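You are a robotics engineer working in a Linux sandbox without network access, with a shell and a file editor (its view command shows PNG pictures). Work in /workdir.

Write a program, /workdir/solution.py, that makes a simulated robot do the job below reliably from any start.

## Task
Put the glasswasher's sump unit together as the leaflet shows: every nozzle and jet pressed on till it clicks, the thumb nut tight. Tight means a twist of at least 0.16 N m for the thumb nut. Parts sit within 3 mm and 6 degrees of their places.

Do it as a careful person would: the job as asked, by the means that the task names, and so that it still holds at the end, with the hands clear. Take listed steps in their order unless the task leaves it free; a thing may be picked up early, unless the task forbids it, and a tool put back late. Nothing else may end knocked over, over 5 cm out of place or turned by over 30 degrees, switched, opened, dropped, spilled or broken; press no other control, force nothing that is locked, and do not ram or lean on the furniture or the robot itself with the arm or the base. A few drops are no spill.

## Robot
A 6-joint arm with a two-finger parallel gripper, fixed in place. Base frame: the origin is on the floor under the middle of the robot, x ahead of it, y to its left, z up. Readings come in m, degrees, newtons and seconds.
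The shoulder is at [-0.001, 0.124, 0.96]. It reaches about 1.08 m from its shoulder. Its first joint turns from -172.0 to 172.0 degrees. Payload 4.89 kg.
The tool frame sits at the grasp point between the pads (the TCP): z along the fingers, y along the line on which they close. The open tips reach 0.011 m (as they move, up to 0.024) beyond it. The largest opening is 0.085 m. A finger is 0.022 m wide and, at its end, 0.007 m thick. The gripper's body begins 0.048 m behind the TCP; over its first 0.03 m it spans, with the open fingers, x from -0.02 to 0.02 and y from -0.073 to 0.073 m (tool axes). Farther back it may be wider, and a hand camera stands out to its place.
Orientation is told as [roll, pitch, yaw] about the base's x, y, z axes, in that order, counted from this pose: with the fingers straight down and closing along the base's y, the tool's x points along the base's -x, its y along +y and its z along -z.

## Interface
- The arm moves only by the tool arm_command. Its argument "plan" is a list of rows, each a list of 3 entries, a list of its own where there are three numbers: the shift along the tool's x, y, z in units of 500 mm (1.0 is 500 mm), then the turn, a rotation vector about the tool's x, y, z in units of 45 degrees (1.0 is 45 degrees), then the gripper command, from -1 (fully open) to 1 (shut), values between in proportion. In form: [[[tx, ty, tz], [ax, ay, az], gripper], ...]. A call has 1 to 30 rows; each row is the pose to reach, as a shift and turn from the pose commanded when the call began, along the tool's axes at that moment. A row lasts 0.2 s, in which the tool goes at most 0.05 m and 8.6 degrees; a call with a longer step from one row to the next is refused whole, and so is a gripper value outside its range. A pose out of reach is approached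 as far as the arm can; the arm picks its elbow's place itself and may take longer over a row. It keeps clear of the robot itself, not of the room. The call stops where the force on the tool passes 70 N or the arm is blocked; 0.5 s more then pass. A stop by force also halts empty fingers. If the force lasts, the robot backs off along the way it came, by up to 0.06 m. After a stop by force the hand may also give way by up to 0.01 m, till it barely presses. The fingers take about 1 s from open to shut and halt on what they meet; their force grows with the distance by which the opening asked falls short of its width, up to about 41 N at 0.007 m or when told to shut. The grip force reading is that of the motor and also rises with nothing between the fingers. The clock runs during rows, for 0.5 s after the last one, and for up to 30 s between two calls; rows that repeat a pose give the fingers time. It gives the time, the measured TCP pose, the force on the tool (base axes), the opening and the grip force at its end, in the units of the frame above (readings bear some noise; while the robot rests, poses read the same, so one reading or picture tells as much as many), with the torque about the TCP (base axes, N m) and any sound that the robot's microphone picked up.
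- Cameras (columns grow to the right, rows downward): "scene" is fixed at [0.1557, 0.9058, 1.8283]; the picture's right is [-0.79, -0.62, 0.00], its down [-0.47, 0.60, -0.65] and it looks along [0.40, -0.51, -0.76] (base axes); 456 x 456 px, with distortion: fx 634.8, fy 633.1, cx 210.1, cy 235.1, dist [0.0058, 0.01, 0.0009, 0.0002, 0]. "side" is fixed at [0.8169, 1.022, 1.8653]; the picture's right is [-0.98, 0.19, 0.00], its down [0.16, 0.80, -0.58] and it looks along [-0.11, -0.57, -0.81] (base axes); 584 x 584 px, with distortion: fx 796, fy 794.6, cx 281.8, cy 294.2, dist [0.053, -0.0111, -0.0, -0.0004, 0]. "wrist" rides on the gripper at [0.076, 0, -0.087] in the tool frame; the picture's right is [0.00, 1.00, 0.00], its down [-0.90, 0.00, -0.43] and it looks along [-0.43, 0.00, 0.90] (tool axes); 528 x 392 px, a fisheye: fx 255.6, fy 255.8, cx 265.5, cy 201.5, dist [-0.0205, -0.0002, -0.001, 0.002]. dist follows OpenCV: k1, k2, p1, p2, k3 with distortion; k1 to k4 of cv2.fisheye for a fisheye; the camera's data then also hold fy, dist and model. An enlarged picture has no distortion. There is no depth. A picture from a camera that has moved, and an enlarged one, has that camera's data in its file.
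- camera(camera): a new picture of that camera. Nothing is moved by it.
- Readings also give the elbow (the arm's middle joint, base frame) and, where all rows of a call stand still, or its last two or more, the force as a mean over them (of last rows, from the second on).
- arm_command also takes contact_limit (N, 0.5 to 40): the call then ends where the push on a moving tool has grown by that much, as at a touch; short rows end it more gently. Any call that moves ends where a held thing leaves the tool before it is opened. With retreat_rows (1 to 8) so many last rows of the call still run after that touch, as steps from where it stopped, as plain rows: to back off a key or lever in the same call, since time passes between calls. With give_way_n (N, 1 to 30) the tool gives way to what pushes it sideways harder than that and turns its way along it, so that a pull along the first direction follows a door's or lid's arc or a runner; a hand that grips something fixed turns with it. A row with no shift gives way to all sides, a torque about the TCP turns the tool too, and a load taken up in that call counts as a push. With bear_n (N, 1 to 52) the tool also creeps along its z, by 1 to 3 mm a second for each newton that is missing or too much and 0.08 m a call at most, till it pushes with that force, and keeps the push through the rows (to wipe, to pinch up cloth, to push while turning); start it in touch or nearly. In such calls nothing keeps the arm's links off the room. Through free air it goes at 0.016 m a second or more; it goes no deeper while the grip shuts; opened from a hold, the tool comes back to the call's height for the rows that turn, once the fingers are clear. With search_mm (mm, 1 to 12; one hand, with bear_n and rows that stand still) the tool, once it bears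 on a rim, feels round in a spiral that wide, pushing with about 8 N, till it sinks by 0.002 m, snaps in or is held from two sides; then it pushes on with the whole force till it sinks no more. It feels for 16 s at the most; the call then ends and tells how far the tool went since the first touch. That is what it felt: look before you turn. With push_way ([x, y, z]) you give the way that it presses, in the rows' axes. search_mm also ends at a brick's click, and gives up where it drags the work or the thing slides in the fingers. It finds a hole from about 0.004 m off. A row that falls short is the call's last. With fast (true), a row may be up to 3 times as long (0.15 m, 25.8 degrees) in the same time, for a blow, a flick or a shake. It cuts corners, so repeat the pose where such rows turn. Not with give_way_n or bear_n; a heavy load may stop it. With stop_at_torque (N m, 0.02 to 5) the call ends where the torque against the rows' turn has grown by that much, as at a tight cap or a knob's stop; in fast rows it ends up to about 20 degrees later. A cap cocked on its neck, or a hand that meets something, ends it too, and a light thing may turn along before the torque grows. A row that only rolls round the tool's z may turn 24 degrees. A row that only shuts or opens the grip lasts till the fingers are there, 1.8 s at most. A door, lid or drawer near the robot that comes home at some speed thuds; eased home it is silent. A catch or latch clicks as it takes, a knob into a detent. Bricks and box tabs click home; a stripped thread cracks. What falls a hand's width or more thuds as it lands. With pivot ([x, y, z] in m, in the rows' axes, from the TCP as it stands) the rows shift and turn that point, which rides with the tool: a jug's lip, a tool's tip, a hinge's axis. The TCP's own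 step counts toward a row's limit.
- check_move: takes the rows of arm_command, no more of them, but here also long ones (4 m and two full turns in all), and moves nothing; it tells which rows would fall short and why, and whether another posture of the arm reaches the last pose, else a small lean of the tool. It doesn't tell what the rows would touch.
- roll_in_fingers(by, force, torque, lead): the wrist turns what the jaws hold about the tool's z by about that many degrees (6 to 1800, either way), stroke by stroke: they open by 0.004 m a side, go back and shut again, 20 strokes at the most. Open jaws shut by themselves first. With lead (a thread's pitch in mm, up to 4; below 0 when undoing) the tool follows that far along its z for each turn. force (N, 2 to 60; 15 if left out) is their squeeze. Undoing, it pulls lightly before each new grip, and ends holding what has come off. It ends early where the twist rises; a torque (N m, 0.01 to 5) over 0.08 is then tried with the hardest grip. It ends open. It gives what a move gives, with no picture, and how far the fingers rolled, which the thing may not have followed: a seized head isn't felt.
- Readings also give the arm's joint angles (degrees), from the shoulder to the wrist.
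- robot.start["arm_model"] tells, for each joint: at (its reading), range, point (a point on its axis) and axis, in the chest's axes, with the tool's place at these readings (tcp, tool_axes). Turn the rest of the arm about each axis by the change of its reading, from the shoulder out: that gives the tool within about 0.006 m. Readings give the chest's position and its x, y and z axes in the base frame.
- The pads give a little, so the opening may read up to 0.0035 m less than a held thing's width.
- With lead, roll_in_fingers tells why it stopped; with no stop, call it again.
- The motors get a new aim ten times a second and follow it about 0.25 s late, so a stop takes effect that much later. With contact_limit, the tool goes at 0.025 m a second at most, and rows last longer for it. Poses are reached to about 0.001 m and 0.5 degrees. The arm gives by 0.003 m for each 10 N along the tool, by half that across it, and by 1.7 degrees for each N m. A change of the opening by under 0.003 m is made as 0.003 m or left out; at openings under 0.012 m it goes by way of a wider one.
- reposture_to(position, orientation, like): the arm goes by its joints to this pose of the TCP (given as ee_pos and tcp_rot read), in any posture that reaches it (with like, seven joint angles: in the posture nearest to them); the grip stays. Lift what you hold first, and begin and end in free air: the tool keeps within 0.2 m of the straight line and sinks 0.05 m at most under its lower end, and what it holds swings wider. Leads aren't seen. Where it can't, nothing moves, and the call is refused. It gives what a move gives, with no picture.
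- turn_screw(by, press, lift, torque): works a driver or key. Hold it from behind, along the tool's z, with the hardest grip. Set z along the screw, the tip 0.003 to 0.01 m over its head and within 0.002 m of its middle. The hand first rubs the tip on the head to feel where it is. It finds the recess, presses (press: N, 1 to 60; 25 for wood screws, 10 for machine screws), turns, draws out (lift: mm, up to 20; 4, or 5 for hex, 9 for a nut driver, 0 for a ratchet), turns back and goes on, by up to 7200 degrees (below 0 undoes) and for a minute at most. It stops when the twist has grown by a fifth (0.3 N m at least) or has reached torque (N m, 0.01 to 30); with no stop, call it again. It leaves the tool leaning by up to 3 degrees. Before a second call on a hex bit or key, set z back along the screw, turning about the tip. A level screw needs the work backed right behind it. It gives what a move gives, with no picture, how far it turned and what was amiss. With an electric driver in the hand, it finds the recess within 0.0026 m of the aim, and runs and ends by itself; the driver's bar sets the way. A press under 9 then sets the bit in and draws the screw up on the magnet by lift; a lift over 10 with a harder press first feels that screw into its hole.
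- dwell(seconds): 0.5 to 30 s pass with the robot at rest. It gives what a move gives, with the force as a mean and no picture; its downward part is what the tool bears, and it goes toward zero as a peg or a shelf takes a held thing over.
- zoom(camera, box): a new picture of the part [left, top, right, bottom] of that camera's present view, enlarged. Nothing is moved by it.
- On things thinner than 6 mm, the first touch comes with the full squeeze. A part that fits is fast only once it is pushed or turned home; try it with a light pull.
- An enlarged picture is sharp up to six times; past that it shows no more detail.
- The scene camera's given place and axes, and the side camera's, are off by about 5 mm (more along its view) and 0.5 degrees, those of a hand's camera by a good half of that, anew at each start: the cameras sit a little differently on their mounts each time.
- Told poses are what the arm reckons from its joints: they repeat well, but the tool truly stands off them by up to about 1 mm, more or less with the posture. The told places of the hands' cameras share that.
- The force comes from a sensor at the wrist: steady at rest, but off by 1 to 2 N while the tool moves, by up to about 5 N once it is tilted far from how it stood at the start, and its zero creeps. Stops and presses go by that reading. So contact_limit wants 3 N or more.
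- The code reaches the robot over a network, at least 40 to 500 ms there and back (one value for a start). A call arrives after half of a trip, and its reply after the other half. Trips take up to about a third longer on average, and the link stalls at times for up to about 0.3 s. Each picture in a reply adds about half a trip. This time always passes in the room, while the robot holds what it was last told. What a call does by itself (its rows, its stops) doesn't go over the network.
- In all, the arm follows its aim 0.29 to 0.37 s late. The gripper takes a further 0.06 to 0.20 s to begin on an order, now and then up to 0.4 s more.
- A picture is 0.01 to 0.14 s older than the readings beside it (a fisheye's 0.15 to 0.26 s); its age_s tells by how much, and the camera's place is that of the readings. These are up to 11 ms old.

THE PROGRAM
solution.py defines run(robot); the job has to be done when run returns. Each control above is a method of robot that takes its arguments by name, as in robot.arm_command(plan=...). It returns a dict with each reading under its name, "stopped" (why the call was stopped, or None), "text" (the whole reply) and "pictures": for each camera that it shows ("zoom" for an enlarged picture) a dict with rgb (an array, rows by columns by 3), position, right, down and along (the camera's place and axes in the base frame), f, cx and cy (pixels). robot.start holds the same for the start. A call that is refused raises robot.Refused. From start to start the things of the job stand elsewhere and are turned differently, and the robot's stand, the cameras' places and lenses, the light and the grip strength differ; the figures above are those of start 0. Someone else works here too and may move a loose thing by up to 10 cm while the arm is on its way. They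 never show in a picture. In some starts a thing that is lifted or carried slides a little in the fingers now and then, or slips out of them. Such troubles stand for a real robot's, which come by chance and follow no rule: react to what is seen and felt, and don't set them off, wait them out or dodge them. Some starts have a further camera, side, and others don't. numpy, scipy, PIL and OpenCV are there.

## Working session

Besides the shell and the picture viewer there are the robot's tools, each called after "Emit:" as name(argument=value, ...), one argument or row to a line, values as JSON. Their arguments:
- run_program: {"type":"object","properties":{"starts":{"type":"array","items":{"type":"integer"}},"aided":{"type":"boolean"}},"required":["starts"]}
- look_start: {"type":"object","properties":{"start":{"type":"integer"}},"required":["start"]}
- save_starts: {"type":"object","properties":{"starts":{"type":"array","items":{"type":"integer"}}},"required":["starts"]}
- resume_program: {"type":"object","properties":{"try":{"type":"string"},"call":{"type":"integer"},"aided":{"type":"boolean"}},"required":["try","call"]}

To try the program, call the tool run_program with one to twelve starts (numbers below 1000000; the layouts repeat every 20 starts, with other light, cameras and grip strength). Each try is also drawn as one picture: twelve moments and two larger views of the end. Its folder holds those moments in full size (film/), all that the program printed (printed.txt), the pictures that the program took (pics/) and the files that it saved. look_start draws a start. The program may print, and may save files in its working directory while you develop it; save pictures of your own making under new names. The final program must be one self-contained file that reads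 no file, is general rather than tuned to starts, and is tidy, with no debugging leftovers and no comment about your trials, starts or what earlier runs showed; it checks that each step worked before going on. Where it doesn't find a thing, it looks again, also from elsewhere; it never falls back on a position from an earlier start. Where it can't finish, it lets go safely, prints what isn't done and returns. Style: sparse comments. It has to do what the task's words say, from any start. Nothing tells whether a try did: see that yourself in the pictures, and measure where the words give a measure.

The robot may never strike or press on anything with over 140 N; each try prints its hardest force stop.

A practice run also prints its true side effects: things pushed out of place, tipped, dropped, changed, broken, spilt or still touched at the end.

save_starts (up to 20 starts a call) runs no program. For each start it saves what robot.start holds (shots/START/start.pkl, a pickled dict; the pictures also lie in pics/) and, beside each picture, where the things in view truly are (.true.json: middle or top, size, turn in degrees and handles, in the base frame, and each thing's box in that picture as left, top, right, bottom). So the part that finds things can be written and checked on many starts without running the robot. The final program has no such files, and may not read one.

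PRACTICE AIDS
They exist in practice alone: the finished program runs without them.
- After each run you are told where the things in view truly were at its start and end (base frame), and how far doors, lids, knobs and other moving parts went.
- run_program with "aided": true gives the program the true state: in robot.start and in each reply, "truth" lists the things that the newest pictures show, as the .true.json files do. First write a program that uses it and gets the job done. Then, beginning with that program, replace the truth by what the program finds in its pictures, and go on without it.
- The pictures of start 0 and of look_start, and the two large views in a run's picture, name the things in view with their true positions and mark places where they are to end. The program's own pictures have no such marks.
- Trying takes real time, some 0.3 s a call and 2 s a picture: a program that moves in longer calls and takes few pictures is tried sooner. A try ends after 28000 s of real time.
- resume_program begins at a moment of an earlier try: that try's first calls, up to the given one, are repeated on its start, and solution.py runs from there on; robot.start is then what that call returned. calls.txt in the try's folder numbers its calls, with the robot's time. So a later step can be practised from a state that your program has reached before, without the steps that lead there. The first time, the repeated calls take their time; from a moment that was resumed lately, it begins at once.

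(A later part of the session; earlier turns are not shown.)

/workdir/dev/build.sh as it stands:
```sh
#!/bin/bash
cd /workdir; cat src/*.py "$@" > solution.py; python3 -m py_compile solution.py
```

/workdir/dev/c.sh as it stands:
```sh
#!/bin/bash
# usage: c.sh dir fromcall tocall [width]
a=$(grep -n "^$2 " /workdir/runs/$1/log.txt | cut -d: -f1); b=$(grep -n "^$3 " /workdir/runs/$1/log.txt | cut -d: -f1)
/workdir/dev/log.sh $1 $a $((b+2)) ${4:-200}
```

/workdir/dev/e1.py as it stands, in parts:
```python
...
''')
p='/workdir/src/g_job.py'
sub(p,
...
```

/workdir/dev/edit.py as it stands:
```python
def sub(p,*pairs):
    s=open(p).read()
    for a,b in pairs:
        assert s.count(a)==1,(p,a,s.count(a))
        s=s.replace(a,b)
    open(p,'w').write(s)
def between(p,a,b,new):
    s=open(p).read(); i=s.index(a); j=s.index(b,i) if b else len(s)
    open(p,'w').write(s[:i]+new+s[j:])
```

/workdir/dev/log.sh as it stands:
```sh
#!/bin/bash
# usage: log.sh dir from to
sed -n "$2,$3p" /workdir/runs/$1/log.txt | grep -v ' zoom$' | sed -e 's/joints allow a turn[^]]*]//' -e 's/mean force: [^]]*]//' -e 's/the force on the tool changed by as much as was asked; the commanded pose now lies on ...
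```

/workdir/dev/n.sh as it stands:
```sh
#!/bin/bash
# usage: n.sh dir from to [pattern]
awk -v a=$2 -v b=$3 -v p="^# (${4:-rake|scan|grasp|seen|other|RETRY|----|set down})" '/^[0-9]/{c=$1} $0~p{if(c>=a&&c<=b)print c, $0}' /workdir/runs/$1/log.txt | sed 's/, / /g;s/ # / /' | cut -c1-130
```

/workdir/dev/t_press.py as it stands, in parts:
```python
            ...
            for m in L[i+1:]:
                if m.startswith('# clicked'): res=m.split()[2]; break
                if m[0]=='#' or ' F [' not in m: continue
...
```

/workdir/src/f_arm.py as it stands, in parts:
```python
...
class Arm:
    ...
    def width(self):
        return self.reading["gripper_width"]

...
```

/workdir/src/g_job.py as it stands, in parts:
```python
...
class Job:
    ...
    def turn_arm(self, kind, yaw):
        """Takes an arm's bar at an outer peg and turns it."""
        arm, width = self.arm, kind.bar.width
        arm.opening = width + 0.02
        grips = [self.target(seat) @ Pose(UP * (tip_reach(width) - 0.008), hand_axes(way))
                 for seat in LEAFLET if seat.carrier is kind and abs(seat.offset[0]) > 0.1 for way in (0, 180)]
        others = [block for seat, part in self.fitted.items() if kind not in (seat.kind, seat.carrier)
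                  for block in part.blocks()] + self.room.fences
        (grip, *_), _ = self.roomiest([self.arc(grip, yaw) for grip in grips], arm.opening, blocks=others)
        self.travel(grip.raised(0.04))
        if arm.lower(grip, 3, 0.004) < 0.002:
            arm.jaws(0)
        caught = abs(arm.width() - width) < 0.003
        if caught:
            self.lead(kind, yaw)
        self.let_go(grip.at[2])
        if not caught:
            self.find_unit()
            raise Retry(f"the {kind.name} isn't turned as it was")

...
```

Emit:
run_program(
  starts=[68,67,42,49,61,70],
)

```text
start 68: the program ran to its end; ended at 1041 s after 529 calls; force stops 0; side effects: none; picture: runs/042_start68/film.png
truly, at the start (base frame, m): sump plate middle [0.686, -0.402, 0.799], turned -135.0 degrees; fine filter middle [0.592, -0.634, 0.744], turned -135.0 degrees; scrap strainer middle [0.633, -0.833, 0.74], turned 164.0 degrees; overflow pipe middle [0.377, -0.768, 0.745], turned 26.0 degrees; bearing ring middle [0.891, -0.313, 0.736], turned -135.0 degrees; wash arm middle [0.925, -0.158, 0.739], turned 135.0 degrees; spacer bush middle [0.726, -0.179, 0.734], turned -85.0 degrees; rinse arm middle [0.877, -0.206, 0.737], turned 135.0 degrees; bearing ring middle [0.838, -0.26, 0.736], turned -135.0 degrees; wash nozzle middle [0.742, -0.555, 0.728], turned -130.0 degrees; wash nozzle middle [0.626, -0.244, 0.728], turned 69.0 degrees; wash nozzle middle [0.451, -0.378, 0.728], turned 8.0 degrees; wash nozzle middle [0.297, -0.719, 0.728], turned 11.0 degrees; rinse jet middle [0.817, -0.477, 0.728], turned -2.0 degrees; rinse jet middle [0.422, -0.404, 0.728], turned -36.0 degrees; rinse jet middle [0.242, -0.654, 0.728], turned 50.0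 degrees
truly, at the end (base frame, m): sump plate middle [0.686, -0.402, 0.799], turned -135.0 degrees; fine filter middle [0.711, -0.307, 0.76], turned -90.0 degrees; scrap strainer middle [0.712, -0.307, 0.774], turned -170.0 degrees; overflow pipe middle [0.59, -0.428, 0.767], turned 72.0 degrees; bearing ring middle [0.686, -0.402, 0.862], turned -140.0 degrees; wash arm middle [0.685, -0.403, 0.813], turned 45.0 degrees; spacer bush middle [0.685, -0.403, 0.832], turned -100.0 degrees; rinse arm middle [0.686, -0.402, 0.851], turned 135.0 degrees; bearing ring middle [0.685, -0.402, 0.797], turned -141.0 degrees; wash nozzle middle [0.643, -0.445, 0.826], turned 145.0 degrees; wash nozzle middle [0.728, -0.36, 0.826], turned 154.0 degrees; wash nozzle middle [0.604, -0.484, 0.826], turned -7.0 degrees; wash nozzle middle [0.767, -0.321, 0.826], turned 148.0 degrees; rinse jet middle [0.725, -0.441, 0.862], turned -2.0 degrees; rinse jet middle [0.61, -0.326, 0.862], turned -26.0 degrees; rinse jet middle [0.762, -0.479, 0.862], turned 95.0 degrees
Trying again: the rinse jet has slid in the fingers
Trying again: the rinse jet isn't where it was

start 67: the program ran to its end; ended at 1053 s after 501 calls; force stops 0; side effects: none; picture: runs/042_start67/film.png
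truly, at the start (base frame, m): sump plate middle [0.617, 0.134, 0.799], turned -90.0 degrees; fine filter middle [0.725, -0.094, 0.744], turned -90.0 degrees; scrap strainer middle [0.634, -0.328, 0.74], turned 22.0 degrees; overflow pipe middle [0.762, 0.102, 0.745], turned -17.0 degrees; bearing ring middle [0.698, 0.359, 0.736], turned -87.0 degrees; wash arm middle [0.606, 0.488, 0.739], turned -177.0 degrees; spacer bush middle [0.746, 0.379, 0.734], turned -67.0 degrees; rinse arm middle [0.61, 0.42, 0.737], turned -177.0 degrees; bearing ring middle [0.623, 0.355, 0.736], turned -87.0 degrees; wash nozzle middle [0.819, -0.21, 0.728], turned 138.0 degrees; wash nozzle middle [0.458, 0.012, 0.728], turned -173.0 degrees; wash nozzle middle [0.441, -0.148, 0.728], turned 139.0 degrees; wash nozzle middle [0.475, -0.316, 0.728], turned 172.0 degrees; rinse jet middle [0.523, -0.37, 0.728], turned -63.0 degrees; rinse jet middle [0.508, -0.196, 0.734], turned 136.0 degrees; rinse jet middle [0.479, 0.052, 0.728], turned 178.0 degrees
truly, at the end (base frame, m): sump plate middle [0.617, 0.134, 0.799], turned -90.0 degrees; fine filter middle [0.568, 0.219, 0.76], turned -40.0 degrees; scrap strainer middle [0.568, 0.219, 0.774], turned 85.0 degrees; overflow pipe middle [0.567, 0.049, 0.767], turned -47.0 degrees; bearing ring middle [0.617, 0.133, 0.862], turned -97.0 degrees; wash arm middle [0.616, 0.134, 0.813], turned 90.0 degrees; spacer bush middle [0.616, 0.134, 0.832], turned -78.0 degrees; rinse arm middle [0.617, 0.134, 0.851], turned -180.0 degrees; bearing ring middle [0.617, 0.134, 0.797], turned -110.0 degrees; wash nozzle middle [0.617, 0.019, 0.826], turned 77.0 degrees; wash nozzle middle [0.617, 0.074, 0.826], turned 16.0 degrees; wash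 nozzle middle [0.616, 0.194, 0.826], turned -131.0 degrees; wash nozzle middle [0.616, 0.249, 0.826], turned -89.0 degrees; rinse jet middle [0.725, 0.134, 0.862], turned -5.0 degrees; rinse jet middle [0.672, 0.134, 0.862], turned 136.0 degrees; rinse jet middle [0.562, 0.133, 0.862], turned 158.0 degrees
Trying again: the hand was held up on its way
Trying again: the wash arm slipped out of the fingers
Trying again: the wash nozzle has slid in the fingers

start 42: the program ran to its end; ended at 1045 s after 526 calls; force stops 0; side effects: none; picture: runs/042_start42/film.png
truly, at the start (base frame, m): sump plate middle [0.567, 0.034, 0.799], turned -90.0 degrees; fine filter middle [0.675, -0.194, 0.744], turned -90.0 degrees; scrap strainer middle [0.382, -0.293, 0.74], turned -103.0 degrees; overflow pipe middle [0.651, -0.43, 0.745], turned 73.0 degrees; bearing ring middle [0.65, 0.243, 0.736], turned -91.0 degrees; wash arm middle [0.567, 0.379, 0.739], turned 179.0 degrees; spacer bush middle [0.391, 0.006, 0.728], turned -146.0 degrees; rinse arm middle [0.566, 0.311, 0.737], turned 179.0 degrees; bearing ring middle [0.575, 0.244, 0.736], turned -91.0 degrees; wash nozzle middle [0.44, -0.183, 0.734], turned 124.0 degrees; wash nozzle middle [0.581, -0.421, 0.728], turned -37.0 degrees; wash nozzle middle [0.421, 0.064, 0.728], turned -93.0 degrees; wash nozzle middle [0.389, -0.059, 0.728], turned -23.0 degrees; rinse jet middle [0.439, -0.224, 0.734], turned -51.0 degrees; rinse jet middle [0.391, -0.128, 0.728], turned 103.0 degrees; rinse jet middle [0.489, -0.436, 0.728], turned -84.0 degrees
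truly, at the end (base frame, m): sump plate middle [0.567, 0.034, 0.799], turned -90.0 degrees; fine filter middle [0.518, 0.119, 0.76], turned -80.0 degrees; scrap strainer middle [0.518, 0.119, 0.774], turned -43.0 degrees; overflow pipe middle [0.517, -0.051, 0.767], turned 103.0 degrees; bearing ring middle [0.567, 0.034, 0.862], turned -112.0 degrees; wash arm middle [0.566, 0.034, 0.813], turned 91.0 degrees; spacer bush middle [0.566, 0.034, 0.832], turned -136.0 degrees; rinse arm middle [0.566, 0.034, 0.851], turned -180.0 degrees; bearing ring middle [0.566, 0.034, 0.797], turned -113.0 degrees; wash nozzle middle [0.568, -0.081, 0.826], turned 75.0 degrees; wash nozzle middle [0.565, 0.149, 0.827], turned 111.0 degrees; wash nozzle middle [0.567, -0.026, 0.826], turned -172.0 degrees; wash nozzle middle [0.566, 0.094, 0.826], turned 127.0 degrees; rinse jet middle [0.621, 0.034, 0.862], turned -1.0 degrees; rinse jet middle [0.511, 0.034, 0.862], turned 143.0 degrees; rinse jet middle [0.458, 0.034, 0.862], turned -29.0 degrees

start 49: the program ran to its end; ended at 1027 s after 537 calls; force stops 0; side effects: none; picture: runs/042_start49/film.png
truly, at the start (base frame, m): sump plate middle [0.664, 0.045, 0.799], turned -90.0 degrees; fine filter middle [0.775, -0.194, 0.744], turned -90.0 degrees; scrap strainer middle [0.753, -0.424, 0.74], turned 83.0 degrees; overflow pipe middle [0.955, -0.311, 0.745], turned 18.0 degrees; bearing ring middle [0.759, 0.258, 0.736], turned -95.0 degrees; wash arm middle [0.685, 0.398, 0.739], turned 175.0 degrees; spacer bush middle [0.511, 0.092, 0.728], turned -160.0 degrees; rinse arm middle [0.679, 0.33, 0.737], turned 175.0 degrees; bearing ring middle [0.684, 0.264, 0.736], turned -95.0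 degrees; wash nozzle middle [0.491, -0.308, 0.728], turned 23.0 degrees; wash nozzle middle [0.542, -0.156, 0.734], turned 45.0 degrees; wash nozzle middle [0.568, -0.401, 0.728], turned -168.0 degrees; wash nozzle middle [0.624, -0.436, 0.728], turned 36.0 degrees; rinse jet middle [0.492, -0.09, 0.728], turned 68.0 degrees; rinse jet middle [0.522, -0.011, 0.728], turned 103.0 degrees; rinse jet middle [0.546, -0.208, 0.734], turned -71.0 degrees
truly, at the end (base frame, m): sump plate middle [0.664, 0.044, 0.799], turned -90.0 degrees; fine filter middle [0.614, 0.13, 0.76], turned -63.0 degrees; scrap strainer middle [0.614, 0.13, 0.774], turned 122.0 degrees; overflow pipe middle [0.615, -0.041, 0.767], turned 28.0 degrees; bearing ring middle [0.663, 0.044, 0.862], turned -105.0 degrees; wash arm middle [0.663, 0.045, 0.813], turned 90.0 degrees; spacer bush middle [0.663, 0.044, 0.832], turned -171.0 degrees; rinse arm middle [0.663, 0.045, 0.851], turned -180.0 degrees; bearing ring middle [0.664, 0.044, 0.797], turned -107.0 degrees; wash nozzle middle [0.663, 0.105, 0.826], turned 112.0 degrees; wash nozzle middle [0.664, -0.015, 0.826], turned 5.0 degrees; wash nozzle middle [0.664, -0.07, 0.826], turned 124.0 degrees; wash nozzle middle [0.663, 0.16, 0.826], turned 21.0 degrees; rinse jet middle [0.718, 0.045, 0.862], turned 89.0 degrees; rinse jet middle [0.608, 0.044, 0.862], turned -177.0 degrees; rinse jet middle [0.555, 0.044, 0.862], turned -70.0 degrees
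Trying again: the fine filter isn't where it was
Trying again: the wash nozzle missed its peg

start 61: the program ran to its end; ended at 1176 s after 574 calls; force stops 0; side effects: none; picture: runs/042_start61/film.png
truly, at the start (base frame, m): sump plate middle [0.704, 0.136, 0.799], turned -88.0 degrees; fine filter middle [0.825, -0.094, 0.744], turned -90.0 degrees; scrap strainer middle [0.825, -0.168, 0.746], turned -90.0 degrees; overflow pipe middle [0.819, -0.232, 0.751], turned -90.0 degrees; bearing ring middle [0.821, 0.35, 0.736], turned -89.0 degrees; wash arm middle [0.733, 0.482, 0.739], turned -179.0 degrees; spacer bush middle [0.552, 0.225, 0.728], turned -87.0 degrees; rinse arm middle [0.734, 0.415, 0.737], turned -179.0 degrees; bearing ring middle [0.746, 0.349, 0.736], turned -89.0 degrees; wash nozzle middle [0.547, -0.154, 0.728], turned 168.0 degrees; wash nozzle middle [0.552, 0.024, 0.728], turned -147.0 degrees; wash nozzle middle [0.547, -0.328, 0.728], turned -59.0 degrees; wash nozzle middle [0.918, -0.295, 0.728], turned -159.0 degrees; rinse jet middle [0.604, -0.331, 0.728], turned 2.0 degrees; rinse jet middle [0.815, -0.358, 0.728], turned 174.0 degrees; rinse jet middle [0.533, -0.015, 0.728], turned -177.0 degrees
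truly, at the end (base frame, m): sump plate middle [0.704, 0.136, 0.799], turned -88.0 degrees; fine filter middle [0.652, 0.219, 0.76], turned -58.0 degrees; scrap strainer middle [0.653, 0.219, 0.774], turned -58.0 degrees; overflow pipe middle [0.657, 0.05, 0.767], turned -69.0 degrees; bearing ring middle [0.704, 0.136, 0.862], turned -97.0 degrees; wash arm middle [0.704, 0.136, 0.813], turned 91.0 degrees; spacer bush middle [0.704, 0.137, 0.832], turned -94.0 degrees; rinse arm middle [0.704, 0.136, 0.851], turned -178.0 degrees; bearing ring middle [0.704, 0.137, 0.797], turned -96.0 degrees; wash nozzle middle [0.702, 0.196, 0.826], turned -103.0 degrees; wash nozzle middle [0.705, 0.076, 0.826], turned 84.0 degrees; wash nozzle middle [0.701, 0.251, 0.826], turned 101.0 degrees; wash nozzle middle [0.706, 0.021, 0.826], turned 156.0 degrees; rinse jet middle [0.596, 0.132, 0.862], turned 49.0 degrees; rinse jet middle [0.812, 0.14, 0.862], turned -129.0 degrees; rinse jet middle [0.649, 0.134, 0.862], turned 152.0 degrees
Trying again: the wash nozzle missed its peg
Trying again: the thumb nut has slid in the fingers
Trying again: the rinse jet isn't where it was

start 70: the program ran to its end; ended at 1283 s after 611 calls; force stops 0; side effects: none; picture: runs/042_start70/film.png
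truly, at the start (base frame, m): sump plate middle [0.667, 0.084, 0.799], turned -90.0 degrees; fine filter middle [0.775, -0.144, 0.744], turned -90.0 degrees; scrap strainer middle [0.775, -0.218, 0.746], turned -90.0 degrees; overflow pipe middle [0.683, -0.376, 0.745], turned -101.0 degrees; bearing ring middle [0.757, 0.307, 0.736], turned -93.0 degrees; wash arm middle [0.679, 0.446, 0.739], turned 177.0 degrees; spacer bush middle [0.504, 0.106, 0.728], turned 157.0 degrees; rinse arm middle [0.676, 0.378, 0.737], turned 177.0 degrees; bearing ring middle [0.682, 0.311, 0.736], turned -93.0 degrees; wash nozzle middle [0.49, -0.182, 0.728], turned -117.0 degrees; wash nozzle middle [0.48, -0.243, 0.728], turned 130.0 degrees; wash nozzle middle [0.629, -0.359, 0.728], turned -16.0 degrees; wash nozzle middle [0.908, -0.297, 0.728], turned 38.0 degrees; rinse jet middle [0.849, 0.119, 0.728], turned -96.0 degrees; rinse jet middle [0.493, 0.047, 0.728], turned -114.0 degrees; rinse jet middle [0.591, -0.378, 0.728], turned -57.0 degrees
truly, at the end (base frame, m): sump plate middle [0.667, 0.084, 0.799], turned -90.0 degrees; fine filter middle [0.617, 0.169, 0.76], turned -57.0 degrees; scrap strainer middle [0.617, 0.169, 0.774], turned -70.0 degrees; overflow pipe middle [0.617, -0.001, 0.767], turned -50.0 degrees; bearing ring middle [0.667, 0.084, 0.862], turned -102.0 degrees; wash arm middle [0.666, 0.084, 0.813], turned 90.0 degrees; spacer bush middle [0.667, 0.084, 0.832], turned 136.0 degrees; rinse arm middle [0.667, 0.084, 0.851], turned 180.0 degrees; bearing ring middle [0.667, 0.084, 0.797], turned -116.0 degrees; wash nozzle middle [0.667, 0.024, 0.826], turned 163.0 degrees; wash nozzle middle [0.666, 0.144, 0.826], turned -147.0 degrees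; wash nozzle middle [0.667, -0.031, 0.826], turned 57.0 degrees; wash nozzle middle [0.666, 0.199, 0.826], turned 168.0 degrees; rinse jet middle [0.722, 0.084, 0.862], turned -85.0 degrees; rinse jet middle [0.612, 0.085, 0.862], turned -103.0 degrees; rinse jet middle [0.775, 0.084, 0.862], turned -2.0 degrees
Trying again: the wash nozzle slipped out of the fingers
Trying again: the wash nozzle had to be pushed out of a cramped spot
Trying again: the wash nozzle doesn't lie as it seemed
Trying again: the wash nozzle doesn't lie as it seemed
Trying again: the wash nozzle had to be pushed out of a cramped spot
Trying again: the wash nozzle had to be pushed out of a cramped spot
Trying again: the wash nozzle doesn't lie as it seemed
Trying again: the spacer bush slipped out of the fingers
Trying again: the rinse jet slipped out of the fingers
```

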